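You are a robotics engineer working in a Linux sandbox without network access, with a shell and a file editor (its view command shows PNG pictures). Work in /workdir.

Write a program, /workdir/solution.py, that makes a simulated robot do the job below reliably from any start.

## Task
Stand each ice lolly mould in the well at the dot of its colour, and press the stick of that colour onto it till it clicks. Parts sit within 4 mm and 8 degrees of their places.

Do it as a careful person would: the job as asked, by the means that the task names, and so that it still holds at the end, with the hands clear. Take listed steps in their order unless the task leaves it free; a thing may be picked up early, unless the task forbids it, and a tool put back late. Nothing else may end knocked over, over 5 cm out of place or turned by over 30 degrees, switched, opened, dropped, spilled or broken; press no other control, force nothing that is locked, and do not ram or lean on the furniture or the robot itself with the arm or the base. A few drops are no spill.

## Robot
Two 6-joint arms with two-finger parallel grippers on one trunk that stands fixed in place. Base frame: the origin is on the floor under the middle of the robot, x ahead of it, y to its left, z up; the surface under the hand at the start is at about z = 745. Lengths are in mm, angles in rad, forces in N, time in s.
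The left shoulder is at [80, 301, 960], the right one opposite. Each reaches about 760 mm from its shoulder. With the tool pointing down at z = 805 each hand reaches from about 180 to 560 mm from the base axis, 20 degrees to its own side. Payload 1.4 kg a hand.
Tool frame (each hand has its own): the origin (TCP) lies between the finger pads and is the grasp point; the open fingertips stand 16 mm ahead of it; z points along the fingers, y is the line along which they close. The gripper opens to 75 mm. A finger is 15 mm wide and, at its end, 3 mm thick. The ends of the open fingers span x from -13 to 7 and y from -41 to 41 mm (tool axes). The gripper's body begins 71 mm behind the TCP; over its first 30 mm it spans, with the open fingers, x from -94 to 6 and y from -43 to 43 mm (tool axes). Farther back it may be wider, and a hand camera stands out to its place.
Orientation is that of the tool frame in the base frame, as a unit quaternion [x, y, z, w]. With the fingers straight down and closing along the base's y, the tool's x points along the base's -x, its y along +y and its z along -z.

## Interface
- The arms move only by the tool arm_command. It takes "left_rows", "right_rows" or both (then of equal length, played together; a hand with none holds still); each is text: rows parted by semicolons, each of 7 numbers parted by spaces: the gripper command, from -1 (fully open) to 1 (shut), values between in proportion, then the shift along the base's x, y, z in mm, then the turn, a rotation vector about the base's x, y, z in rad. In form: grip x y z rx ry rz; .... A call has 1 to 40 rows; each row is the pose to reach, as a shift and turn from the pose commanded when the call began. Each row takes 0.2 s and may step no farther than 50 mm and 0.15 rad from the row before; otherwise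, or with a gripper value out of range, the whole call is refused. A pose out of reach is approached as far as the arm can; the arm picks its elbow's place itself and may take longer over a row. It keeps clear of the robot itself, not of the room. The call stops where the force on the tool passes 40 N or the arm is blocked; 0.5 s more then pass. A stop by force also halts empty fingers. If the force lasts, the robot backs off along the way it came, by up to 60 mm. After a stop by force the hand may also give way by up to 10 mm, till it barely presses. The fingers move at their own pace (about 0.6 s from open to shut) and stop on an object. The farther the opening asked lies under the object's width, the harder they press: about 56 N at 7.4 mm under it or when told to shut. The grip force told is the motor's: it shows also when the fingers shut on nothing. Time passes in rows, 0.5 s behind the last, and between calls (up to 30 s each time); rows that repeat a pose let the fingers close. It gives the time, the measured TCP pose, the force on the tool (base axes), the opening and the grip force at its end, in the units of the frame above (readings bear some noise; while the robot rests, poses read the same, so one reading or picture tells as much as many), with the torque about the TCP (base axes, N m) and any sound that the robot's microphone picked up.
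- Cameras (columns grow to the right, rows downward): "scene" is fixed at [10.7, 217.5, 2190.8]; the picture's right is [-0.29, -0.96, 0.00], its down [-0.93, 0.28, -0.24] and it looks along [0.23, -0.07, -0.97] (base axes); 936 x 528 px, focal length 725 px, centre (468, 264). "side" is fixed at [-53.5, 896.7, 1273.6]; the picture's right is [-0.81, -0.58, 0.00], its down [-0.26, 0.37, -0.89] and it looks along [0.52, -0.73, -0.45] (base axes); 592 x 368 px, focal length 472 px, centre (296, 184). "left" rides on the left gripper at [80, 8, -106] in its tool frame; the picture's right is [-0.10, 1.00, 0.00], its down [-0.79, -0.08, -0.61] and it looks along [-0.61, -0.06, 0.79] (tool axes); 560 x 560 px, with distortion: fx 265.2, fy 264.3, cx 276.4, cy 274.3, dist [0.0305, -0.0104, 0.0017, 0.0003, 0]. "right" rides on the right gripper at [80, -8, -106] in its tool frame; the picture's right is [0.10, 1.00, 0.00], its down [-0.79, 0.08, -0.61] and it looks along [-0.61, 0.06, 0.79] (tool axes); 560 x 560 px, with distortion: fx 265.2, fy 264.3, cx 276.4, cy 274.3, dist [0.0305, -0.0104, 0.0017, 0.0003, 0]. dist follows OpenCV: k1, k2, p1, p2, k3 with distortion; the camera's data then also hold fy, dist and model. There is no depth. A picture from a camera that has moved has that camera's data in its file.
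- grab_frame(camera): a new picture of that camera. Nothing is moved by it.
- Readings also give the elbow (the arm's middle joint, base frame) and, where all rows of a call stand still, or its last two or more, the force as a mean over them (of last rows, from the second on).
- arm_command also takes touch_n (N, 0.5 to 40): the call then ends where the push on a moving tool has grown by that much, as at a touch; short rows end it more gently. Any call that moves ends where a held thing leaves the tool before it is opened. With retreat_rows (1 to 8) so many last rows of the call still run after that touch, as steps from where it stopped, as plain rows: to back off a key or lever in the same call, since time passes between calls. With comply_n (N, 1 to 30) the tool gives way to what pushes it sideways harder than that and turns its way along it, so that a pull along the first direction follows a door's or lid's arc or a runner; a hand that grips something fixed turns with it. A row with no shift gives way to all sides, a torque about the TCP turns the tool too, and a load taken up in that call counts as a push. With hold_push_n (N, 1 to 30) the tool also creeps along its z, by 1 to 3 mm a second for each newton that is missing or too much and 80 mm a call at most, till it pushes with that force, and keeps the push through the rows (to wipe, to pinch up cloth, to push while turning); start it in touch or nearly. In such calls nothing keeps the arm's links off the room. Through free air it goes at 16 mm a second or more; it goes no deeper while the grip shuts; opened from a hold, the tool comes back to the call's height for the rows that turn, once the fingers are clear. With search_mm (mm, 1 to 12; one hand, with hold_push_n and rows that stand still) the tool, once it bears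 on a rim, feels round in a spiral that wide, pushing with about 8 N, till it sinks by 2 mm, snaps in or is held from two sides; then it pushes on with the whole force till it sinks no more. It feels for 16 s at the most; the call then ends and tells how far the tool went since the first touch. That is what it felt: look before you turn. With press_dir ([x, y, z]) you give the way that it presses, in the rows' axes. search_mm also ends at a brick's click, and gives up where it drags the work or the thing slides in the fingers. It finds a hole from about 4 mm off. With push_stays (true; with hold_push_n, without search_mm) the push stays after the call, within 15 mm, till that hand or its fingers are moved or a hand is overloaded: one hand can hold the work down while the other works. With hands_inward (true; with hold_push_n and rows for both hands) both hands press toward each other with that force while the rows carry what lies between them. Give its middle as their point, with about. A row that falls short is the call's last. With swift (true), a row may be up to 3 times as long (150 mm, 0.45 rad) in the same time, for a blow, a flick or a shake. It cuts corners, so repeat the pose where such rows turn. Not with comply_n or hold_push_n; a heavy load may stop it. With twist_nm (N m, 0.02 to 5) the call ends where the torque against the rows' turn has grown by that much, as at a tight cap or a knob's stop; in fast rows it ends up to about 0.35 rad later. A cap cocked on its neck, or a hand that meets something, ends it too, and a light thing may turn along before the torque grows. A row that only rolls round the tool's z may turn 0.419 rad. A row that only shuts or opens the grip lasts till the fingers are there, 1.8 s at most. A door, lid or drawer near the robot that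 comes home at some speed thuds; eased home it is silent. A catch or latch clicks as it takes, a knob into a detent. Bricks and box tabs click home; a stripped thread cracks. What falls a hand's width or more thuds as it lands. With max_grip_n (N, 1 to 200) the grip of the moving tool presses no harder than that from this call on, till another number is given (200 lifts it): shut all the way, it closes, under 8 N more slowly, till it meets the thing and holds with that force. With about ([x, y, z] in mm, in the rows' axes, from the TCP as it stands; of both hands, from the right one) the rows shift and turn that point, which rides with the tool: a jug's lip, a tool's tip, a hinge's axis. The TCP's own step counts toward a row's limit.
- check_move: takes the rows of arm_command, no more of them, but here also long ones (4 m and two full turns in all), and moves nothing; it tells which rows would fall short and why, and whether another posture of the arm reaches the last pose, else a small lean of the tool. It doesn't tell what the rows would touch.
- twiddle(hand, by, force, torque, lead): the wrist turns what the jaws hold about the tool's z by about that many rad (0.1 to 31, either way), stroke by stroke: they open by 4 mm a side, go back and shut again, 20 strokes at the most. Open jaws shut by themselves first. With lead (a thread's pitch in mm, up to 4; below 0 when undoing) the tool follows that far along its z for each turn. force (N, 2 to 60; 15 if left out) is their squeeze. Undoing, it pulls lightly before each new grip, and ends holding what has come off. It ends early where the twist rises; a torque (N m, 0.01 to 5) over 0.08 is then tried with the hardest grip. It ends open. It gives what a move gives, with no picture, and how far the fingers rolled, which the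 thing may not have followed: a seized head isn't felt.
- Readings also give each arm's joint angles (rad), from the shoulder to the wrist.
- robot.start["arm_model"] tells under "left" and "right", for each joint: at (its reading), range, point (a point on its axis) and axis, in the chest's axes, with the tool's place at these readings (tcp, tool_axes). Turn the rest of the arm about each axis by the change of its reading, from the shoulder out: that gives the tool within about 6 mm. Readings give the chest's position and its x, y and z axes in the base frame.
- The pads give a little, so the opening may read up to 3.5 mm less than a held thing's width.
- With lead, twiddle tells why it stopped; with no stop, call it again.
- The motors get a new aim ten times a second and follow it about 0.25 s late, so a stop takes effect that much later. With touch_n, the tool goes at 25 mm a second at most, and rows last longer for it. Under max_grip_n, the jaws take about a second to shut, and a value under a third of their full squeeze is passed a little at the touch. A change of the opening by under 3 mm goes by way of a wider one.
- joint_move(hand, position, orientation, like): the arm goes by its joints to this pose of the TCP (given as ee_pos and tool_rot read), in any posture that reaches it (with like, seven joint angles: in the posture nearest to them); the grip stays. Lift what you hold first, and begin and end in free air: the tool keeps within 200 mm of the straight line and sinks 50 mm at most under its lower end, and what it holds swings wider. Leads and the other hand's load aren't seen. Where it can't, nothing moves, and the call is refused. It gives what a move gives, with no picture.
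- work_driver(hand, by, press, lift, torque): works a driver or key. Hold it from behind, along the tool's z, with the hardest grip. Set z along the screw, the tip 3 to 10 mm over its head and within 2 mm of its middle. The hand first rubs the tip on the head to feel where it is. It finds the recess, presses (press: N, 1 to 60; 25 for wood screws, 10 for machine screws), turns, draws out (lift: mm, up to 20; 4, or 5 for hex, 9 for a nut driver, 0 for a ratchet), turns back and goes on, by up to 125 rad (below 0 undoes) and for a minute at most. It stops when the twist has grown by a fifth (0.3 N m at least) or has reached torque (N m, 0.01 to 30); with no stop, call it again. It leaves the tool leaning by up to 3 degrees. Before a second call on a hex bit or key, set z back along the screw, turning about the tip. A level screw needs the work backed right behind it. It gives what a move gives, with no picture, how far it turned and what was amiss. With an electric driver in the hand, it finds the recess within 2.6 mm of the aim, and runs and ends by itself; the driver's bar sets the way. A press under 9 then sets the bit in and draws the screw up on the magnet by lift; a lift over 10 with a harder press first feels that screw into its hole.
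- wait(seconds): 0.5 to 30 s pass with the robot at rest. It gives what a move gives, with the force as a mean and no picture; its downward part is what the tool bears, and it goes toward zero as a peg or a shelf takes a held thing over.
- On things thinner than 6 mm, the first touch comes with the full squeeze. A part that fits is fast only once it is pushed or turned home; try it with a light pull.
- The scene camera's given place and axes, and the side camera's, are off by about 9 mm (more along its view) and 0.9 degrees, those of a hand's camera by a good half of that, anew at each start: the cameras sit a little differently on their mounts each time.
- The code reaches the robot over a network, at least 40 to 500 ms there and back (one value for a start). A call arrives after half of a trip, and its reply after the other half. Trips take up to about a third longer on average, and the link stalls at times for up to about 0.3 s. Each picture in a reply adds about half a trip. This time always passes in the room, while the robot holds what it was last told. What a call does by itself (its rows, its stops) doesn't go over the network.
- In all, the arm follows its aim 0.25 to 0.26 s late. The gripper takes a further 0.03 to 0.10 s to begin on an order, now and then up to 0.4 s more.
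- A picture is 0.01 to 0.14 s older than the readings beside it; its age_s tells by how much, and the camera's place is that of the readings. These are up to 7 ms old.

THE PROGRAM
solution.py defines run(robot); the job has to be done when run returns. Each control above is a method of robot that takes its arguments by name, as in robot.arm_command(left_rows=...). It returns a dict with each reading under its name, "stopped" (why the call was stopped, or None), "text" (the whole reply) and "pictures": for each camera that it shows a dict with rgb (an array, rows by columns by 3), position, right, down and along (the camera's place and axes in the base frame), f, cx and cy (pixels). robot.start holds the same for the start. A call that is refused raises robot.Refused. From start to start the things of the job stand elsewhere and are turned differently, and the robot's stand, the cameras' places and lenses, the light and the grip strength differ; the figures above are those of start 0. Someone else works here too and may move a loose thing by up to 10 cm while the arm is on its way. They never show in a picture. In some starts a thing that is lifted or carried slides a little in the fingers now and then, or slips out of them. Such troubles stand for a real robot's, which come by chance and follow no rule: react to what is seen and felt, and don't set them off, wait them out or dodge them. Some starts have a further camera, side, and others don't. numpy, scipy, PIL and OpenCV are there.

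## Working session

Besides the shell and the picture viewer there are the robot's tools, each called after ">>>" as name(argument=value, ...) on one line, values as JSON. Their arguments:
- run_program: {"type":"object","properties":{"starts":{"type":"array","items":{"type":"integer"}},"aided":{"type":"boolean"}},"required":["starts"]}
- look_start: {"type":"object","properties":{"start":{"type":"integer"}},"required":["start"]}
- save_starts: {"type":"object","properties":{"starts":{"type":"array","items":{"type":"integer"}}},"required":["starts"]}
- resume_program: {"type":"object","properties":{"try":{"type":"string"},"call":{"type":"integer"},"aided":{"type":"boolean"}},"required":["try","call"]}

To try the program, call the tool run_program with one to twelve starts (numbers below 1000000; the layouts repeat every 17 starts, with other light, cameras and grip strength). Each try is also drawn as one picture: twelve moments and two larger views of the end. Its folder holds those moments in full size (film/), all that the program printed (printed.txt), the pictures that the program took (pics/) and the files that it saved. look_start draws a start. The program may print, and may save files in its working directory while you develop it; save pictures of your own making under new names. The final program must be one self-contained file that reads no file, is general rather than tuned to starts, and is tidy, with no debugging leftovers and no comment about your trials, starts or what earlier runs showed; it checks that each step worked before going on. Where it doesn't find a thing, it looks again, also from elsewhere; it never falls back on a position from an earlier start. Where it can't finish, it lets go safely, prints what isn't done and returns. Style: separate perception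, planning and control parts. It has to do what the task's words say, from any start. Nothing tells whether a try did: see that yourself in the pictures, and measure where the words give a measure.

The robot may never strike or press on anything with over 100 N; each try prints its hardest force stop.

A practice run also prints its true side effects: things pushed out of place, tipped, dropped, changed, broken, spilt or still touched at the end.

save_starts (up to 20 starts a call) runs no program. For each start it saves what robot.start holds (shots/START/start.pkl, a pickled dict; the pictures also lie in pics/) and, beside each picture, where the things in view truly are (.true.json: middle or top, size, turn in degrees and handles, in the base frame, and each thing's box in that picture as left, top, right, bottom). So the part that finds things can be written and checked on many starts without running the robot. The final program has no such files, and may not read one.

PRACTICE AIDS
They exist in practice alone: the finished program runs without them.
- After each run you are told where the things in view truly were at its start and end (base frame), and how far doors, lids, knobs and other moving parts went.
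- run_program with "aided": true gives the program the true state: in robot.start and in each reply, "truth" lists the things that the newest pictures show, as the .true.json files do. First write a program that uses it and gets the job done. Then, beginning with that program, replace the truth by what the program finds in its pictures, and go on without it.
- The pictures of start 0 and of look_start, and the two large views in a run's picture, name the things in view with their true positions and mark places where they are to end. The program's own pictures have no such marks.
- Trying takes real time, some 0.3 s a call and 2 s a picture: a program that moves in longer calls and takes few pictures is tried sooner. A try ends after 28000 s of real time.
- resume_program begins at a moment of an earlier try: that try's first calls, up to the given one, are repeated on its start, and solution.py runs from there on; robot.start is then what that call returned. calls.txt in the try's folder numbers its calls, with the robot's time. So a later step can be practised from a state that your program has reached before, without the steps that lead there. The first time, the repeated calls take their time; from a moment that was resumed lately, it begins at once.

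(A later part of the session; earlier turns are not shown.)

```bash
cd /workdir; cat src/d_belief.py src/e_world.py
```

```text
# ======================================================================================
# Perception: one Kalman filter for the arms' errors, the cameras and the things
# ======================================================================================


class Belief:
    """The joint covariance of the errors of all frames."""

    def __init__(self):
        self.frames, self.P = [], np.zeros((0, 0))

    def add(self, frame, covariance):
        self.frames.append(frame)
        self.P = block_diag(self.P, covariance)
        return slice(len(self.P) - len(covariance), len(self.P))

    def fuse(self, slopes, information, pull):
        """Takes in a measurement of slopes @ errors, given as information matrix and vector."""
        shared = self.P @ slopes.T
        gain = shared @ np.linalg.inv(np.eye(len(pull)) + information @ slopes @ shared)
        self.P -= gain @ information @ shared.T
        self.P = (self.P + self.P.T) / 2
        correction = gain @ pull
        for frame in self.frames:
            frame.correct(correction[frame.slot])


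class Frame:
    """A pose that is known only roughly, in the base frame or in a parent frame."""

    def __init__(self, belief, local, covariance, parent=None):
        self.belief, self.local, self.parent = belief, local, parent
        self.slot = belief.add(self, covariance)

    @property
    def pose(self):
        return self.parent.pose @ self.local if self.parent else self.local

    def slopes(self):
        """The error of the pose, in its own frame, for each error in the belief."""
        J = adjoint(inv(self.local)) @ self.parent.slopes() if self.parent else np.zeros((6, len(self.belief.P)))
        J[:, self.slot] += np.eye(6)
        return J

    def slopes_from(self, other):
        return self.slopes() - adjoint(inv(self.pose) @ other.pose) @ other.slopes()

    def covariance_from(self, other):
        J = self.slopes_from(other)
        return J @ self.belief.P @ J.T

    def correct(self, change):
        self.local = self.local @ from_vector(change)

    def loosen(self, covariance):
        self.belief.P[self.slot, self.slot] += covariance

    def reset(self, local, covariance, parent=None):
        """Forgets what was known of this frame."""
        self.local, self.parent = local, parent
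        self.belief.P[self.slot] = self.belief.P[:, self.slot] = 0
        self.loosen(covariance)

    def attach(self, parent):
        """Gives the frame another parent, or none, and keeps it where it is."""
        J = self.slopes_from(parent) if parent else self.slopes()
        self.local, self.parent = inv(parent.pose) @ self.pose if parent else self.pose, parent
        P = self.belief.P
        P[self.slot] = J @ P
        P[:, self.slot] = P @ J.T


class Tool(Frame):
    """A hand's true pose: each joint is off its reading by a lasting offset and some passing play."""

    OFFSET = np.array([0.03, 0.03, 0.03, 0.04, 0.03, 0.03])
    PLAY = np.array([0.0012, 0.001, 0.001, 0.002, 0.002, 0.002])

    def __init__(self, belief, hand):
        self.belief, self.hand, self.parent = belief, hand, None
        self.errors, self.reading, self.gap = np.zeros(12), np.zeros(6), OPEN
        self.slot = belief.add(self, np.diag(np.concatenate([self.OFFSET, self.PLAY]) ** 2))

    @property
    def offsets(self):
        return self.errors[:6] + self.errors[6:]

    @property
    def joints(self):
        return self.reading + self.offsets

    @property
    def pose(self):
        return forward(self.hand, self.joints)

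    def slopes(self):
        J = np.zeros((6, len(self.belief.P)))
        J[:, self.slot] = np.tile(tool_jacobian(self.hand, self.joints), 2)
        return J

    def correct(self, change):
        self.errors += change

    def read(self, reading, gap):
        """Takes in new readings; the farther a joint has turned, the less of its play is kept."""
        turned = np.abs(reading - self.reading)
        keep = np.concatenate([np.ones(6), np.exp(-turned / 0.1)])
        self.reading, self.gap, self.errors = reading, gap, self.errors * keep
        self.belief.P[self.slot] *= keep[:, None]
        self.belief.P[:, self.slot] *= keep
        self.loosen(np.diag(np.concatenate([0.0005 ** 2 * turned, self.PLAY ** 2 * (1.01 - keep[6:] ** 2)])))


class Thing(Frame):
    """Something on the table. It is found once it has a pose, and sure while the pictures agree with it."""

    def __init__(self, belief, kind, colour=None):
        super().__init__(belief, np.eye(4), spread(1, 1))
        self.kind, self.colour, self.shape = kind, colour, SHAPES[kind]
        self.found = self.sure = self.home = self.clicked = False
        self.width = 0.0

    def __str__(self):
        return f"{self.colour} {self.kind}" if self.colour else self.kind

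    @property
    def centre(self):
        return carry(self.pose, self.shape.centre[None])[0]
# ======================================================================================
# Perception: finding the things and keeping track of them
# ======================================================================================

SHAPES = {"stand": STAND_SHAPE, "tray": TRAY_SHAPE, "rack": RACK_SHAPE, "leaflet": LEAFLET_SHAPE,
          "mould": MOULD_SHAPE, "stick": STICK_SHAPE}
RESTS = {"mould": resting_poses(MOULD_SHAPE, [(0, 0, 2), (87, 0, 1), (87, 90, 1)]),
         "stick": resting_poses(STICK_SHAPE, [(0, 0, 12), (76, 0, 2), (91, 0, 3), (106, 0, 2), (120, 0, 2), (150, 0, 6), (73, 90, 2),
                                              (95, 90, 3), (112, 90, 2), (100, 45, 2), (100, 135, 2)])}
ROUGHNESS = {"stand": 1.0, "tray": 4.0, "rack": 3.0, "leaflet": 8.0, "mould": 1.0, "stick": 1.0}
FLAT = spread((40, 40, 0.3), (0.1, 0.1, 15))
ENTERED = {"mould": 18.0, "stick": 30.0}
WAYS_ROUND = (np.eye(4), turn(2, np.pi))
NUDGE = {"mould": spread((4, 4, 2), (3, 3, 10)), "stick": spread(4, 8)}


def sliding(local, mm, degrees, rocking=0.15):
    """Covariance of a part, at a pose in its tool's frame, that slides and turns between the pads but hardly rocks on them."""
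    A = adjoint(inv(local) @ shift(-2, 0, 6))
    return A @ spread(mm * np.array([1, 0.5 * rocking, 1]), degrees * np.array([rocking, 1, rocking])) @ A.T


@lru_cache(None)
def probes(kind):
    """Points on a thing just inside its outline, and points on the table just outside it."""
    def around(corners):
        return np.vstack([points_along(a, b, 28) for a, b in zip(corners, np.roll(corners, -1, 0))])

    if kind in ("mould", "stick"):
        return SHAPES[kind].cloud[::25], np.zeros((0, 3))
    if kind == "leaflet":
        half, slope = LEAFLET["x"] / 2, np.array([0, LEAFLET["y"], LEAFLET["height"]])
        return tuple(np.vstack([points_along(np.array([-x, y, 0]), np.array([x, y, 0]), 25)] +
                               [np.outer(np.linspace(0.03, 0.4, 7), slope) + (s * x, 0, 0) for s in (-1, 1)])
                     for x, y in ((half - 10, 10), (half + 14, -12)))
    d = {"stand": STAND, "tray": TRAY, "rack": RACK}[kind]
    return tuple(around(rounded(d["x"] + 2 * g, d["y"] + 2 * g, d["r"] + g, 8, steps=2)) for g in (-7, 11))


class World:
    """What the robot knows of itself and of the table."""

    def __init__(self):
        self.belief = Belief()
        self.tools = {h: Tool(self.belief, h) for h in HANDS}
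        self.cameras = {h: Frame(self.belief, MOUNTS[h], spread((3, 3, 6), 0.3), self.tools[h]) for h in HANDS}
        self.fixtures = [Thing(self.belief, kind) for kind in ("stand", "tray", "rack", "leaflet")]
        self.stand, self.tray, self.rack, self.leaflet = self.fixtures
        self.moulds = {c: Thing(self.belief, "mould", c) for c in COLOURS}
        self.sticks = {c: Thing(self.belief, "stick", c) for c in COLOURS}
        self.parts = [*self.moulds.values(), *self.sticks.values()]
        self.dots, self.surveyed = np.zeros((5, 5)), False
        self.random = np.random.default_rng(0)

    # ---- what stands where

    def bodies(self, *without, margin=0.0):
        return [(t.shape, t.pose, margin) for t in self.fixtures + self.parts if t.found and t not in without]

    def held(self, hand):
        return [p for p in self.parts if p.parent is self.tools[hand]]

    def in_hand(self, part):
        return part.parent in self.tools.values()

    def arm_bodies(self, hand, margin=0.0):
        tool = self.tools[hand]
        return gripper_bodies(hand, tool.pose, tool.gap, margin) + link_bodies(hand, tool.joints, margin)

    def twin(self, part):
        return (self.sticks if part.kind == "mould" else self.moulds)[part.colour]

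    def twins(self, thing, T, margin):
        """The other part of a thing's colour; a stick that is clicked on goes with its mould to the pose T."""
        twins = [t for t in self.parts if t.found and t.colour == thing.colour and t is not thing]
        return [(t.shape, T @ t.local if t.parent is thing else t.pose, margin) for t in twins]

    def riders(self, part):
        return [p for p in self.parts if p.parent is part]

    def seat(self, part):
        """The frame on which a part belongs, and the part's place in that frame."""
        if part.kind == "stick":
            return self.twin(part), shift(z=MOULD["height"])
        order = max(itertools.permutations(range(5)), key=lambda wells: self.dots[range(5), wells].sum())
        return self.stand, shift((order[COLOURS.index(part.colour)] - 2) * STAND["pitch"], 0, STAND["floor"])

    def off_seat(self, part):
        """How far a part is from its seat: sideways, upward, and by what angle, whichever way round it is."""
        frame, local = self.seat(part)
        relative = inv(frame.pose @ local) @ part.pose
        centre = carry(relative, part.shape.centre[None])[0] - part.shape.centre
        return np.hypot(*centre[:2]), centre[2], min(apart(way, relative)[1] for way in WAYS_ROUND)

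    def entered(self, part):
        """Whether a part stands in its seat, if not yet all the way down."""
        sideways, upward, angle = self.off_seat(part)
        return part.found and self.seat(part)[0].found and sideways < 7 and -8 < upward < ENTERED[part.kind] and angle < 0.35

    def plugged_in(self, part):
        """Whether a stick is so far in its mould that it would take the mould along."""
        return part.kind == "stick" and self.entered(part)

    def suppose_seated(self, part):
        """Lets a mould that was let go in its well have sunk all the way; a stick that has clicked is home for good."""
        frame, local = self.seat(part)
        local = min((local @ way for way in WAYS_ROUND), key=lambda T: apart(T, part.local)[1])
        if part.kind == "mould":
            part.reset(local, spread(1, 2.5), frame)
        elif part.clicked:
            part.reset(local, spread(0.5, 1), frame)
            frame.loosen(spread((0.8, 0.8, 0), 1.2))
            part.home = True
        else:
            part.loosen(spread((0, 0, 5), 0))

    def review(self, part):
        """Notes whether a part that has not clicked and that no hand holds is home; if so, it rides on the stand from now on."""
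        sideways, upward, angle = self.off_seat(part)
        part.home = part.kind == "mould" and part.sure and sideways < 4 and abs(upward) < 4 and angle < rad(8)
        parent = self.stand if part.home else None
        if part.parent is not parent:
            part.attach(parent)
        return part.home

    def let_slide(self, part, mm, degrees):
        part.loosen(sliding(part.local, mm, degrees))

    # ---- pictures

    def view(self, camera, picture):
        view = View(camera, picture)
        if camera not in self.cameras:
            self.cameras[camera] = Frame(self.belief, view.pose, spread((9, 9, 16), 0.9))
        view.arms = {h: (t.reading, t.gap) for h, t in self.tools.items()}
        return self.aim(view)

    def aim(self, view):
        """Gives a view the camera pose and the arms that the belief now holds for its moment."""
        view.pose, view.robot = self.cameras[view.camera].pose, []
        for hand, (reading, gap) in view.arms.items():
            tool = self.tools[hand]
            joints = tool.joints if np.abs(reading - tool.reading).max() < 0.02 else tool.reading + tool.errors[:6]
            joints = joints + reading - tool.reading
            T = forward(hand, joints)
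            if hand == view.camera:
                view.pose = T @ self.cameras[hand].local
                view.robot += [(s, U, 1.5) for s, U, _ in gripper_bodies(hand, T, gap) if s is not CAMERA_SHAPES[hand]]
            else:
                view.robot += gripper_bodies(hand, T, gap, 2) + link_bodies(hand, joints)
        return view

    def fuse_fit(self, slopes, before, fit, floor):
        softer = np.linalg.inv(np.eye(6) + fit.information @ floor)
        self.belief.fuse(slopes, softer @ fit.information, softer @ (fit.pull + fit.information @ to_vector(inv(before) @ fit.pose)))

    def fit_fingers(self, view):
        """Learns from the open fingers how the camera sits on its hand."""
        tool, camera = self.tools[view.camera], self.cameras[view.camera]
        view.robot = [(PALM_SHAPE, tool.pose, 3)]
        fit = Fit([view], OPEN_FINGERS, tool.pose, tool.covariance_from(camera) + spread(0.5, 0.05), reaches=(18, 10, 5, 3))
        if fit.support > 0.7:
            self.fuse_fit(tool.slopes_from(camera), tool.pose, fit, spread(0.2, 0.1))
        self.aim(view)
        return fit.support > 0.7

    def read_dots(self, view):
        """Adds up how much the dot at each well shows each colour."""
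        places = carry(self.stand.pose, np.array([((k - 2) * STAND["pitch"], STAND["dot_y"], STAND["plate"] + 0.5) for k in range(5)]))
        clear = view.shows(places) & ~hidden(view, places, self.bodies(self.stand, margin=3))
        local = carry(inv(self.stand.pose), np.vstack([view.pose[:3, 3], places]))
        clear &= crossings(STAND_SHAPE, local[0], local[1:]).min(1) > 1
        pixels = view.project(places)[0][None]
        self.dots += [clear * view.scale(places[2]) * sample(view.feature(colour), pixels)[0] for colour in COLOURS]

    # ---- keeping track

    def samples(self, mean, covariance, count):
        vectors = self.random.multivariate_normal(mean, covariance, count, method="eigh")
        return vectors, pose(Rotation.from_rotvec(vectors[:, 3:]).as_matrix(), vectors[:, :3])

    def blur(self, view, thing, covariance):
        """By how many pixels a thing may typically be off in the view."""
        corners = thing.shape.corners[::max(1, len(thing.shape.corners) // 8)]
        moved = carry(thing.pose @ self.samples(np.zeros(6), covariance, 50)[1], corners)
        return np.median(np.linalg.norm(view.project(moved)[0] - view.project(carry(thing.pose, corners))[0], axis=-1))

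    def register(self, view):
        """Finds a camera whose pose is little known, from all the things that it should see at once."""
        camera = self.cameras[view.camera]
        things = [t for t in self.fixtures + self.parts if t.sure and self.exposed(view, t) > 0.15]
        if not things:
            return
        anchor = min(things, key=lambda t: np.trace(t.covariance_from(camera)[:3, :3]))
        mean, covariance = np.zeros(6), anchor.covariance_from(camera)
        if self.blur(view, anchor, covariance) < 5:
            return
        covariance, stiffness = 1.5 * covariance, np.linalg.inv(covariance + spread(1, 0.1))
        for count in (3000, 800, 800, 800):
            vectors, moves = self.samples(mean, covariance, count)
            moves = anchor.pose @ moves @ inv(anchor.pose)
            scores = sum(rate_poses(view, t.colour or t.shape.feature, *probes(t.kind), moves @ t.pose) for t in things)
            best = vectors[np.argsort(0.004 * (vectors @ stiffness * vectors).sum(1) - scores)[:30]]
            mean, covariance = best.mean(0), 1.5 * np.cov(best.T)
        information = np.linalg.inv(covariance + spread(4, 1.5))
        self.belief.fuse(anchor.slopes_from(camera), information, information @ mean)
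        self.aim(view)

    def fit_near(self, view, thing, covariance):
        """The best fit within what the covariance allows; a wide one is first searched by samples."""
        T, blur, bodies = thing.pose, self.blur(view, thing, covariance), self.bodies(thing, margin=1)
        starts = [T]
        if blur > 5:
            poses = T @ self.samples(np.zeros(6), covariance, 600)[1]
            scores = rate_poses(view, thing.colour or thing.shape.feature, *probes(thing.kind), poses)
            starts += best_apart(poses, scores, 5 if blur > 12 else 2, 3, 0.1)
        reaches = (14, 8, 4, 3) if blur > 5 else (7, 4, 3) if blur > 2 else (4, 3)
        fits = [Fit([view], thing.shape, start, covariance, thing.colour, bodies, self.twins(thing, T, 1), reaches, T) for start in starts]
        return max(fits, key=lambda fit: fit.support * min(fit.count, 60))

    def overlap(self, view, part, T):
        alike = self.twins(part, T, 0) + [(LEAFLET_SHAPE, self.leaflet.pose, 0)] * self.leaflet.found
        return Overlap(view, part.shape, T, part.colour, self.bodies(part, margin=1), alike)

    def agrees(self, view, thing, fit, covariance):
        miss = to_vector(inv(thing.pose) @ fit.pose)
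        if fit.count < 20 or fit.support < 0.45 or miss @ np.linalg.solve(covariance, miss) > 24:
            return False
        return not thing.colour or self.overlap(view, thing, fit.pose).filled > (0.65 if fit.support > 0.8 else 0.8)

    def exposed(self, view, thing):
        """The share of a thing that the view shows."""
        points = carry(thing.pose, thing.shape.cloud[::len(thing.shape.cloud) // 60])
        return np.mean(view.shows(points) & ~hidden(view, points, self.bodies(thing)))

    def track(self, view, thing, least_exposed=0.2):
        """Measures a thing in the newest view: True if it is there, False if it is gone, None if unclear."""
        camera, exposed = self.cameras[view.camera], self.exposed(view, thing)
        if exposed < least_exposed:
            return None
        ray = np.append((thing.centre - camera.pose[:3, 3]) @ thing.pose[:3, :3], np.zeros(3))
        mm = ROUGHNESS[thing.kind] * (0.15 + 0.001 * np.linalg.norm(ray))
        floor = spread(mm, np.degrees(mm / thing.shape.radius)) + np.outer(ray, ray) * (0.5 / thing.shape.radius) ** 2
        nudge = sliding(thing.local, 5, 12, 0.3) if self.in_hand(thing) else NUDGE.get(thing.kind, spread((4, 4, 0), (0, 0, 3)))
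        for extra in (0 * nudge, nudge)[:1 if thing.home else 2]:
            covariance = thing.covariance_from(camera) + floor + extra
            fit = self.fit_near(view, thing, covariance)
            if self.agrees(view, thing, fit, covariance) and (not extra.any() or fit.support > 0.6):
                thing.loosen(extra)
                self.fuse_fit(thing.slopes_from(camera), thing.pose, fit, floor)
                self.aim(view)
                return True
        if thing.colour:
            overlap = self.overlap(view, thing, thing.pose)
            return False if overlap.hole > 80 and overlap.filled < 0.7 else None
        plain = exposed > 0.6 and view.pose[2, 3] > TABLE_Z + 120
        return False if thing is not self.leaflet and exposed > 0.3 and fit.support < (0.35 if plain else 0.2) else None

    def observe(self, view, focus=()):
        """Measures what the newest view shows from near enough, the things in focus last."""
        self.register(view)
        eye = view.pose[:3, 3]
        near = [t for t in self.fixtures + self.parts if view.camera not in HANDS or np.linalg.norm(t.centre - eye) < 380 + 2 * t.shape.radius]
        seen = {}
        for thing in [t for t in near if t not in focus] + list(focus):
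            if thing.found:
                seen[thing] = self.track(view, thing, 0.1 if thing in focus else 0.2)
                if seen[thing] is False or seen[thing] and (thing.home or thing in self.fixtures):
                    thing.sure = seen[thing]
        if seen.get(self.stand):
            self.read_dots(view)
        return seen

    # ---- finding anew

    def find_fixture(self, view, thing):
        """Searches the whole table for a fixture in a view from above."""
        yaws = rad(np.arange(-120, -59, 6) if thing is self.leaflet else np.arange(0, 180, 7.5))
        places = np.stack(np.meshgrid(np.arange(280, 790, 11), np.arange(-560, 760, 11), [TABLE_Z]), -1).reshape(-1, 3)
        for other in self.fixtures:
            if other.found and other.sure and other is not thing:
                places = places[other.shape.distance(carry(inv(other.pose), places + 6 * UP)) > 30]
        poses = (pose(p=places)[:, None] @ turn(2, yaws)).reshape(-1, 4, 4)
        scores = rate_poses(view, thing.shape.feature, *probes(thing.kind), poses)
        starts = best_apart(poses, scores, 4, 25, 0.3)
        if thing is not self.leaflet:
            starts = [T @ turn(2, k * np.pi / 2) for T in starts for k in (range(4) if T is starts[0] else (0, 2))]
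        if thing.found:
            starts = [T for T in starts if apart(T, thing.pose)[1] < 1.2] + [thing.pose]
        fits = [Fit([view], thing.shape, T, FLAT, None, self.bodies(thing), reaches=(10, 6, 3)) for T in starts]
        scores = rate_poses(view, thing.shape.feature, *probes(thing.kind), np.array([fit.pose for fit in fits]))
        score, best = max(zip(scores, fits), key=lambda pair: pair[0] + pair[1].support * min(1, pair[1].count / 60))
        if best.support > 0.35 and score > 0.3:
            thing.reset(best.pose, FLAT)
            thing.found = thing.sure = True
            self.track(view, thing)

    def find_fixtures(self, view, only_unknown=False):
        for fixture in (self.tray, self.leaflet, self.stand, self.rack):
            if not (fixture.found if only_unknown else fixture.sure):
                self.find_fixture(view, fixture)

    def rate(self, views, part, T):
        """How well a part at a pose explains its colour in the views, from 0 to 1."""
        overlaps = [(self.overlap(v, part, T), min(v.scale(T[:3, 3]), 1.5)) for v in views]
        hit = sum(o.hit * w for o, w in overlaps)
        return hit / (hit + sum((1.5 * o.miss + o.stray) * w for o, w in overlaps) + 60)

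    def rated_fit(self, views, part, start):
        """A part's pose fitted from a rough start, with a rating that is above 1 for a good fit."""
        covariance = spread((8, 8, 2), (1, 1, 15)) if part.kind == "mould" and start[2, 2] > 0.99 else spread(8, 15)
        if self.in_hand(part):
            covariance = sliding(inv(part.parent.pose) @ start, 8, 15) + spread(1, 0.5)
        fit = Fit(views, part.shape, start, covariance, part.colour, self.bodies(part, margin=1), self.twins(part, start, 1))
        sunk = TABLE_Z - carry(fit.pose, part.shape.corners)[:, 2].min()
        return self.rate(views, part, fit.pose) + 0.3 * fit.support - 0.03 * max(0, sunk - 3) if fit.count else 0, fit

    def guesses(self, views, part, places):
        """Poses that a part may have at the given places, each with its rating, the best first."""
        rated = []
        for place in places:
            near = sorted((v for v in views if v.shows(place[None])[0]), key=lambda v: -self.coloured_pixels(v, part.colour, place))[:4]
            bodies, starts = self.bodies(part, margin=1), []
            for view in near[:2]:
                unknown = view.masked | (footprint(view, [b for b in bodies if b[0].radius < 70]) > 0)
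                coloured = view.feature(part.colour)
                weights = np.where(unknown, coloured - 0.1, 1.7 * coloured - 0.7).astype(np.float32)
                starts += match_outlines(view, part.shape, RESTS[part.kind], view.project(place)[0], weights, 5 if part.kind == "stick" else 3)
            frame, local = self.seat(part)
            if frame.found and np.linalg.norm((frame.pose @ local)[:2, 3] - place[:2]) < 90:
                starts += [frame.pose @ local @ shift(z=z) for z in (0, 14)]
            here = sorted((self.rated_fit(near, part, start) for start in starts), key=lambda r: -r[0])
            if here and 0.5 < here[0][0] < 1.15:
                flips = (np.eye(4), turn(0, np.pi)) if part.kind == "stick" else (np.eye(4),)
                here += [self.rated_fit(near, part, here[0][1].pose @ flip @ turn(2, rad(roll))) for flip in flips for roll in (0, 45, 90, 135)]
            rated += here
        return sorted(rated, key=lambda r: -r[0])

    @staticmethod
    def coloured_pixels(view, colour, place):
        steps = np.linspace(-50, 50, 25) * view.scale(place)
        pixels = view.project(place)[0] + np.stack(np.meshgrid(steps, steps), -1)
        return (sample(view.feature(colour), pixels) * ((pixels >= 0) & (pixels < view.size)).all(-1)).sum() * view.scale(place)

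    def coloured_places(self, views, colour, known):
        """Places on the table that show a colour which the known bodies don't explain."""
        places = []
        for view in views:
            excluded = cv2.dilate(footprint(view, known), np.ones((7, 7), np.uint8)) | view.masked
            if self.stand.found:
                dots = [circle(STAND["dot_r"] + 5, (k - 2) * STAND["pitch"], STAND["dot_y"], STAND["plate"]) for k in range(5)]
                paint(excluded, [view.project(carry(self.stand.pose, d))[0] for d in dots if view.shows(carry(self.stand.pose, d)).any()])
            for pixel in patches(view, colour, excluded)[:4]:
                if all(np.linalg.norm(view.project(p)[0] - pixel) > 55 * view.scale(p) for p in places):
                    places.append(view.at_height(pixel, TABLE_Z + 30))
        return places[:5]

    def find_parts(self, views, parts):
        """Finds anew the mould, the stick or both of one colour."""
        for part in parts:
            part.found = part.home = False
            part.attach(None)
        known = [(t.shape, t.pose, 0) for t in (self.leaflet, self.twin(parts[0])) if t.found and t.parent is not parts[0]]
        places = self.coloured_places(views, parts[0].colour, known)
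        options = [[g for g in self.guesses(views, p, places) if g[0] > 0.55] + [(0, None)] for p in parts]

        def worth(choice):
            centres = [carry(f.pose, p.shape.centre[None])[0] for p, (_, f) in zip(parts, choice) if f]
            return sum(rating for rating, _ in choice) - 9 * (len(centres) == 2 and np.linalg.norm(centres[0] - centres[1]) < 28)

        for part, (rating, fit) in zip(parts, max(itertools.product(*options), key=worth)):
            if fit:
                part.reset(fit.pose, 3 * fit.covariance + spread(2, 2))
            part.found, part.sure, part.rating = fit is not None, rating > 1.03, rating

    def find_held(self, views, part, holds):
        """Finds anew how a part sits in its hand, starting from the best of some tool poses in the part's frame."""
        tool = part.parent
        poses = tool.pose @ inv(holds)
        scores = sum(rate_poses(view, part.colour, *probes(part.kind), poses) for view in views)
        rated = [self.rated_fit(views, part, T) for T in [part.pose] + best_apart(poses, scores, 12, 6, 0.3)]
        rating, fit = max(rated, key=lambda r: r[0] + 0.04 * (r is rated[0]))
        part.sure, part.rating = rating > 0.98, rating
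        if rating > 0.7:
            local = inv(tool.pose) @ fit.pose
            part.reset(local, 3 * fit.covariance + sliding(local, 2, 5), tool)
        return part.sure
```

```bash
cd /workdir; cat src/f_grasps.py; cat src/h_control.py src/j_job.py
```

```text
# ======================================================================================
# Planning: clearances and grasps
# ======================================================================================

# A pair of faces to pinch: closing axis, width, two corners of the range of the pinch point, cost.
Hold = namedtuple("Hold", "axis width first last cost")
HOLDS = {"mould": (Hold(0, 27.0, (0, -3, 52), (0, 3, 64), 0.0), Hold(1, 41.0, (0, 0, 52), (0, 0, 64), 0.4),
                   Hold(0, 23.0, (0, 0, 8), (0, 0, 40), 1.0), Hold(1, 37.0, (0, 0, 8), (0, 0, 40), 1.2)),
         "stick": (Hold(0, 10.6, (0, -3, 17), (0, 3, 31), 0.0), Hold(1, 24.0, (0, 0, 14), (0, 0, 32), 1.0),
                   Hold(1, 42.9, (-2, 0, 1), (2, 0, 2), 0.8), Hold(0, 29.1, (0, -8, 1), (0, 8, 2), 1.0),
                   Hold(0, 3.6, (0, -2, -50), (0, 2, -14), 0.3), Hold(1, 11.9, (0, 0, -48), (0, 0, -14), 0.6),
                   Hold(2, 8.75, (-6, 18, -1.6), (6, 19.5, -1.6), 1.5))}
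SEATING_HOLDS = 2
PASSING_HOLDS = {"mould": (2, 3), "stick": (4, 5)}
CLOSING_AXES = np.array([turn(2, np.pi / 2), np.eye(4), turn(0, np.pi / 2)])
STANDOFF = 55.0
HALF_TURN = turn(2, np.pi)
IMPOSSIBLE = 100.0

# A grasp's genes: hold, mirrored, flipped, pinch point (3 shares), swing round the closing axis, how far the
# pinch point lies ahead of the TCP, two angles by which the fingers are off the faces, and the spare opening.
GENE_LOW = np.array([0, 0, 0, 0, 0, 0, -7.0, 0, -0.7, -0.7, 7])
GENE_HIGH = np.array([9, 1, 1, 1, 1, 1, 14.0, 12.5, 0.7, 0.7, 32])
GENE_STEP = np.array([0, 0, 0, 0.25, 0.25, 0.18, 0.14, 2.0, 0.1, 0.12, 3.0])
GRASP = np.dtype([("pose", float, (4, 4)), ("held", float, (4, 4)), ("width", float), ("opening", float), ("cost", float),
                  ("hold", int), ("genes", float, len(GENE_STEP))])


def clearance(bodies, obstacles, enough=25.0, hopeless=-6.0):
    """For bodies with arrays of poses, the least gap to the obstacles, up to enough; a wider overlap counts as deeper."""
    count = max(len(T) for _, T, _ in [*bodies, *obstacles] if T.ndim == 3)
    least = np.full(count, enough)
    for shape, T, margin in sorted(bodies, key=lambda body: body[0].radius):
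        for other, U, other_margin in obstacles:
            relative = np.broadcast_to(inv(U) @ T, (count, 4, 4))
            rough = other.distance(carry(relative, shape.centre[None])[:, 0]) - shape.radius - margin - other_margin
            near = np.flatnonzero((rough < least) & (least > hopeless))
            for some in np.array_split(near, len(near) // 200 + 1) if len(near) else ():
                gaps = other.distance(carry(relative[some].astype(np.float32), shape.cloud))
                least[some] = np.minimum(least[some], gaps.min(1) - 0.1 * (gaps < -0.5).sum(1) - margin - other_margin)
    return least


def table_clearance(bodies):
    """For bodies with arrays of poses, the least gap to the table and to the wall behind it."""
    gaps = []
    for shape, T, margin in bodies:
        corners = carry(T, shape.corners)
        gaps.append(np.minimum(corners[..., 2].min(-1) - TABLE_Z, WALL_X - corners[..., 0].max(-1)) - margin)
    return np.min(gaps, 0)


def shortfall(value, wanted, cost):
    """A cost that grows from 0 at the wanted value to the given cost at 0."""
    return cost * np.maximum(1 - value / wanted, 0) ** 2


def barrier(value, least, slope=1.0):
    """A cost that rules out values under the least, and still tells how far under they are."""
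    return np.where(value < least, IMPOSSIBLE + slope * (least - value), 0)


def make_grasps(kind, genes):
    """The tool's pose in the part's frame as the fingers shut, and once they have drawn the part square."""
    genes = np.clip(genes, GENE_LOW, GENE_HIGH)
    hold = genes[:, 0].astype(int)
    axis, width, first, last, cost = (np.array(column)[hold] for column in zip(*HOLDS[kind]))
    mirrored, flipped, shares, (swing, ahead, lean, twist, spare) = genes[:, 1], genes[:, 2], genes[:, 3:6], genes[:, 6:].T
    square = (turn(2, np.pi * mirrored) @ pose(p=first + shares * (last - first)) @ CLOSING_AXES[axis]
              @ turn(1, swing) @ pose(POINT_DOWN) @ turn(2, np.pi * flipped))
    back = pose(p=np.outer(ahead, -UP) + (2, 0, 0))
    grasps = np.zeros(len(genes), GRASP)
    grasps["pose"], grasps["held"] = square @ turn(0, lean) @ turn(2, twist) @ back, square @ back
    grasps["width"], grasps["opening"], grasps["hold"], grasps["genes"] = width, np.minimum(width + spare, OPEN), hold, genes
    grasps["cost"] = cost + 0.6 * (ahead / 12) ** 4 + 0.3 * ((shares - 0.5) ** 2).sum(1) + 9 * (lean ** 2 + twist ** 2) + 0.01 * spare
    return grasps


def own_cost(kind, grasps):
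    """The fingers have to pass by the part itself, and pinch nothing but the faces meant."""
    part = [(SHAPES[kind], np.eye(4), 0)]
    pinching = clearance(gripper_bodies("left", grasps["held"], grasps["width"] + 8), part, 4.0)
    passing = np.min([clearance(gripper_bodies("left", grasps["pose"] @ shift(z=-back), grasps["opening"]), part, 8.0) for back in (0, 10, 24)], 0)
    return barrier(pinching, 1.4) + shortfall(pinching, 3, 3) + barrier(passing, 1.8) + shortfall(np.maximum(passing, 0), 8, 5)


@lru_cache(None)
def grasps_of(kind, askew=False):
    """Grasps all round a part, square to its faces or askew."""
    random, count = np.random.default_rng(3), 24000 if askew else 5000
    genes = random.uniform(GENE_LOW, GENE_HIGH, (count, len(GENE_STEP)))
    genes[:, :3] = random.integers(0, (len(HOLDS[kind]), 2, 2), (count, 3))
    genes[:, 6], genes[:, 7] = random.uniform(0, 2 * np.pi, count), random.uniform(4, 12, count)
    genes[:, 8:10] *= 0.85 * askew
    genes[:, 10] = random.uniform(9, 21, count) + 12 * np.abs(genes[:, 8:10]).sum(1)
    grasps = make_grasps(kind, genes)
    grasps["cost"] += own_cost(kind, grasps)
    return grasps[grasps["cost"] < IMPOSSIBLE]


def grasp_as_held(part, width):
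    """The grasp that a hand really has on a part."""
    grasp = np.zeros(1, GRASP)
    grasp["pose"] = grasp["held"] = inv(part.local)
    grasp["width"], grasp["opening"] = width, width + 12
    pinch = carry(grasp["held"], np.array([[-2.0, 0, 7]]))[0, 0]
    grasp["hold"] = np.argmin([np.linalg.norm(pinch - np.clip(pinch, h.first, h.last)) + abs(width - h.width)
                               + 40 * (1 - abs(grasp["held"][0, h.axis, 1])) for h in HOLDS[part.kind]])
    return grasp[0]


def holds_at(part, gap, angle=np.pi):
    """The tool poses, in a held part's frame, that fit the fingers' gap and lie within an angle of the supposed one."""
    grasps, supposed = grasps_of(part.kind), inv(part.local)
    mm, turned = apart(supposed, grasps["held"])
    return np.concatenate([supposed[None], grasps["held"][(np.abs(grasps["width"] - gap - 1) < 4) & (turned <= angle) & (mm < 30 * angle)]])


def varied(grasps, count, angle=0.45):
    """The cheapest grasps that differ from each other."""
    grasps, chosen = grasps[np.argsort(grasps["cost"], kind="stable")], []
    left = np.ones(len(grasps), bool)
    while left.any() and len(chosen) < count:
        chosen.append(left.argmax())
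        best = grasps["pose"][chosen[-1]]
        cosine = ((grasps["pose"][:, :3, :3] * best[:3, :3]).sum((1, 2)) - 1) / 2
        left &= (cosine < np.cos(angle)) | (np.linalg.norm(grasps["pose"][:, :3, 3] - best[:3, 3], axis=1) > 16)
    return grasps[chosen]


def climb(random, genes, cost_of, step, rounds, brood=14):
    """Improves each row of genes by random changes that grow smaller; gives the genes and their costs."""
    genes, costs, rows = genes.copy(), cost_of(genes), np.arange(len(genes))
    for size in np.geomspace(1, 0.3, rounds):
        shape = (len(genes), brood, genes.shape[1])
        tried = genes[:, None] + size * step * random.normal(size=shape) * (random.random(shape) < 0.55)
        tried_costs = cost_of(tried.reshape(-1, shape[2])).reshape(shape[:2])
        best = tried_costs.argmin(1)
        better = tried_costs[rows, best] < costs
        genes[better], costs[better] = tried[rows, best][better], tried_costs[rows, best][better]
    return genes, costs
# ======================================================================================
# Control: moving arms whose joints are soft and stick
# ======================================================================================


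class Arms:
    """Plays paths of true joint angles, leading each joint by what its friction holds it back."""

    FRICTION = np.array([4.0, 11.0, 7.5, 6.5, 6.5, 6.0]) / 1000
    SCATTER = np.array([1.8, 3.0, 3.0, 2.5, 2.5, 2.5]) / 1000
    BACKLASH = np.array([2.7, 0.8, 0.0, 0.0, 0.0, 0.8]) / 1000
    STIFFNESS = np.array([80.0, 80.0, 80.0, 10.0, 10.0, 10.0]) * 1000

    def __init__(self, robot, world):
        self.robot, self.world = robot, world
        self.command = {h: self.read_joints(robot.start, h) for h in HANDS}
        self.side = {h: np.zeros(6) for h in HANDS}
        self.opening = {h: OPEN for h in HANDS}
        self.snaps, self.adrift = 0, set()
        self.take_in(robot.start)

    @staticmethod
    def read_joints(reply, hand):
        return inverse(hand, pose(Rotation.from_quat(reply[f"{hand}_tool_rot"]).as_matrix(), reply[f"{hand}_ee_pos"]))[0]

    def take_in(self, reply):
        self.reply = reply
        self.snaps += "snap" in str(reply.get("heard"))
        for hand, tool in self.world.tools.items():
            reading = self.read_joints(reply, hand)
            lag = (self.command[hand] - reading) / self.FRICTION
            self.side[hand] = np.where(np.abs(lag) > 0.3, np.sign(lag), self.side[hand])
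            tool.read(reading - self.BACKLASH * self.side[hand], reply[f"{hand}_finger_gap"])

    def force(self, hand):
        return np.array(self.reply[f"{hand}_ft_force"])

    def look(self, camera):
        return self.world.view(camera, self.robot.grab_frame(camera=camera)["pictures"][camera])

    def play(self, hand, commands, **options):
        """Sends commanded joint angles as rows, in as many calls as it takes; False if it was stopped."""
        grip, before = 1 - 2 * self.opening[hand] / OPEN, np.vstack([self.command[hand], commands[:-1]])
        mm, angle = apart(forward(hand, before), forward(hand, commands))
        commands = np.vstack([np.linspace(a, b, n + 2)[1:] for a, b, n in zip(before, commands, np.maximum(mm / 44, angle / 0.13).astype(int))])
        while len(commands):
            start, poses = forward(hand, self.command[hand]), forward(hand, commands[:40])
            turns = Rotation.from_matrix(poses[:, :3, :3] @ start[:3, :3].T).as_rotvec()
            count = max(1, np.argmax(np.append(np.linalg.norm(turns, axis=1) > 2.0, True)))
            rows = np.c_[np.full(count, grip), poses[:count, :3, 3] - start[:3, 3], turns[:count]]
            reply = self.robot.arm_command(**{f"{hand}_rows": ";".join(" ".join(f"{v:.5f}" for v in row) for row in rows)}, **options)
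            short = "out of reach" in reply["text"]
            self.command[hand] = self.read_joints(reply, hand) if reply["stopped"] or short else commands[count - 1]
            self.take_in(reply)
            if short:
                self.adrift.add(hand)
            if reply["stopped"] or short:
                return False
            commands = commands[count:]
        return True

    def anchor(self, hand):
        """After a move that fell short, makes sure of the pose that the rows count from. Needs free air."""
        if hand in self.adrift:
            self.adrift.remove(hand)
            T = forward(hand, self.command[hand])
            self.take_in(self.robot.joint_move(hand=hand, position=T[:3, 3].tolist(), orientation=Rotation.from_matrix(T[:3, :3]).as_quat().tolist(),
                                               like=self.reply[f"{hand}_joint angles"]))

    def follow(self, hand, path, speed, **options):
        """Goes along true joint angles, from the present ones on, at about that many mm a second."""
        tool = self.world.tools[hand]
        path = np.vstack([tool.joints, path])
        fine = np.vstack([np.linspace(a, b, 8, endpoint=False) for a, b in zip(path, path[1:])] + [path[-1]])
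        poses = forward(hand, fine)
        mm, angle = apart(poses[:-1], poses[1:])
        clock = np.cumsum(np.append(0, np.maximum(mm / min(0.2 * speed, 34), angle / min(0.001 * speed, 0.095)) + 1e-6))
        ticks = np.cumsum([0] + [1] * int(np.ceil(clock[-1])) + [0.4])
        steps = np.stack([np.interp(ticks / ticks[-1] * clock[-1], clock, joint) for joint in fine.T], 1)
        moving = np.ptp(steps, axis=0) > 0.002
        lead = np.sign(np.diff(steps, axis=0)) * (self.FRICTION + self.BACKLASH)
        commands = np.where(moving, steps[1:] + lead, tool.joints) - tool.offsets
        return self.play(hand, np.vstack([commands, commands[-1]]), **options)

    def glide(self, hand, poses, speed, **options):
        """Goes in straight lines through true tool poses."""
        return self.follow(hand, inverse(hand, lines_through(self.world.tools[hand].pose, poses, 6))[0], speed, **options)

    def settle(self, hand, T, tolerance, point=np.eye(4), height_weight=1.0, tries=5):
        """Nudges the tool till a frame that rides on it is where the true tool pose T would put it.

        A joint that starts to move lands a little off, so only those move that are worth it.
        A nearly straight arm follows small commands poorly, so it is nudged more timidly.
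        """
        tool = self.world.tools[hand]
        straight = ramp(tool.joints[2], -0.45, -0.8)
        subsets = np.array(list(itertools.product((0, 1), repeat=6)))
        for attempt in range(tries + 1):
            here = tool.pose @ point
            weights = np.diag([1, 1, height_weight, 35, 35, 35]) @ adjoint(pose(here[:3, :3]))
            error = weights @ to_vector(inv(here) @ T @ point)
            if np.linalg.norm(error) < tolerance + 1.7 * straight or attempt == tries:
                break
            J = (weights @ adjoint(inv(point)) @ tool_jacobian(hand, tool.joints)) * subsets[:, None]
            turns = np.linalg.solve(J.transpose(0, 2, 1) @ J + 30 * np.eye(6), (error @ J)[..., None])
            expected = ((error - (J @ turns)[..., 0]) ** 2).sum(1) + ((J * self.SCATTER) ** 2).sum((1, 2))
            turn_by = np.clip(turns[expected[1:].argmin() + 1, :, 0], -0.04, 0.04)
            way = np.sign(turn_by)
            lead = way * (self.FRICTION + self.BACKLASH) * np.where(way == self.side[hand], 1, 0.85 - 0.7 * straight)
            lead = np.where(way * (self.command[hand] - tool.reading) > np.abs(lead), self.command[hand] - tool.reading, lead)
            if not self.play(hand, np.linspace(self.command[hand], tool.reading + turn_by + lead, 4)[1:]):
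                break
        return np.linalg.norm(error)

    def push(self, hand, T, force, rows=5):
        """Commands the true tool pose T, and beyond it by as much as the joints give under that force."""
        joints = inverse(hand, T)[0]
        give = tool_jacobian(hand, joints)[:3].T @ (T[:3, :3].T @ force) / self.STIFFNESS
        return self.play(hand, np.linspace(self.command[hand], joints - self.world.tools[hand].offsets + give, rows + 1)[1:])

    def relax(self, hand):
        """Takes the push off whatever the tool touches."""
        return self.play(hand, np.linspace(self.command[hand], self.world.tools[hand].reading, 5)[1:])

    def set_opening(self, hand, opening):
        self.opening[hand] = opening
        return self.play(hand, np.array([self.command[hand]]))
# ======================================================================================
# The job
# ======================================================================================


class Job:
    """First the moulds, then the sticks; after any trouble it looks again and plans anew."""

    PATIENCE, MOST_STEPS = 12, 200

    def __init__(self, robot):
        self.robot, self.skills = robot, Skills(robot)
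        self.world, self.planner = self.skills.world, self.skills.planner
        self.tries, self.unfound = Counter(), set()
        self.part, self.aside, self.inspected = None, False, False

    def waiting(self):
        return [part for part in self.world.parts if not part.home and self.tries[part] < self.PATIENCE]

    def due(self):
        """The parts whose turn it is, those tried least first."""
        moulds = [part for part in self.waiting() if part.kind == "mould"]
        return sorted(moulds or [part for part in self.waiting() if self.world.twin(part).home], key=lambda part: self.tries[part] // 2)

    def choose(self, parts):
        """The next part to pick, its pick, and whether it only goes out of the way."""
        for effort in range(len(LEAST_GAPS)):
            options = []
            for part in parts:
                blockers = self.planner.in_the_way(part)
                target, aside = (blockers[0], True) if blockers else (part, False)
                if not target.sure:
                    return target, None, aside
                pick = self.planner.fetch(target, effort, aside)
                if pick:
                    options.append((target, pick, aside))
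                    if pick.cost < 9:
                        break
            if options:
                return min(options, key=lambda option: option[1].cost)
        self.tries[parts[0]] += 2
        return parts[0], None, False

    def search(self, part):
        self.part = part
        self.tries[part] += 1
        self.unfound.add(part)
        self.skills.search(part)
        self.unfound.remove(part)

    def fetch_next(self):
        self.part, pick, self.aside = self.choose(self.due())
        self.inspected = False
        if pick:
            self.skills.pick(self.part, pick)
        else:
            self.search(self.part)

    def carry_on(self, part, hand):
        """The next step with a part that is in a hand."""
        skills, self.part = self.skills, part
        if self.tries[part] > self.PATIENCE + 2:
            return skills.set_down(part, hand)
        if not part.sure:
            return skills.examine(part, hand)
        move = self.planner.onward(part, hand, self.aside or self.tries[part] >= self.PATIENCE)
        if isinstance(move, Seating):
            skills.seat(part, hand, move.way)
        elif isinstance(move, Handover):
            skills.hand_over(part, hand, move)
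        else:
            self.tries[part] += 1
            skills.lay(part, hand, move) if move else skills.set_down(part, hand)

    def step(self):
        """Does the next thing; False when nothing is left to do."""
        world, skills, self.part = self.world, self.skills, None
        for mould in world.moulds.values():
            if world.surveyed and not mould.home and not world.in_hand(mould):
                world.review(mould)
        if not world.surveyed:
            skills.survey()
        elif any(fixture.found and not fixture.sure for fixture in world.fixtures):
            skills.overview()
        elif doubted := [part for part in world.parts if part.home and not part.sure]:
            skills.recheck(world.moulds[doubted[0].colour])
        elif held := [(part, hand) for hand in HANDS for part in world.held(hand)]:
            self.carry_on(*held[0])
        elif lost := [part for part in self.waiting() if not part.sure and part not in self.unfound]:
            self.search(lost[0])
        elif self.due():
            self.fetch_next()
        elif not self.inspected:
            self.inspected = True
            skills.confirm(world.stand)
        else:
            return False
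        return True

    def attempt(self, action, *arguments):
        """Runs an action and gives its result; a trouble counts against the part in hand."""
        try:
            return action(*arguments)
        except (Trouble, self.robot.Refused) as trouble:
            print(f"Trouble: {trouble}")
            self.tries[self.part] += 1
            return True

    def run(self):
        for _ in range(self.MOST_STEPS):
            if not self.attempt(self.step) or self.tries[None] > self.PATIENCE:
                break
        for hand in HANDS:
            for part in self.world.held(hand):
                self.attempt(self.skills.set_down, part, hand)
            self.attempt(self.skills.park, hand)
        undone = [str(part) for part in self.world.parts if not part.home]
        print("Not done: " + ", ".join(undone) if undone else "All five moulds stand in their wells, with their sticks clicked on.")


def run(robot):
    Job(robot).run()
```

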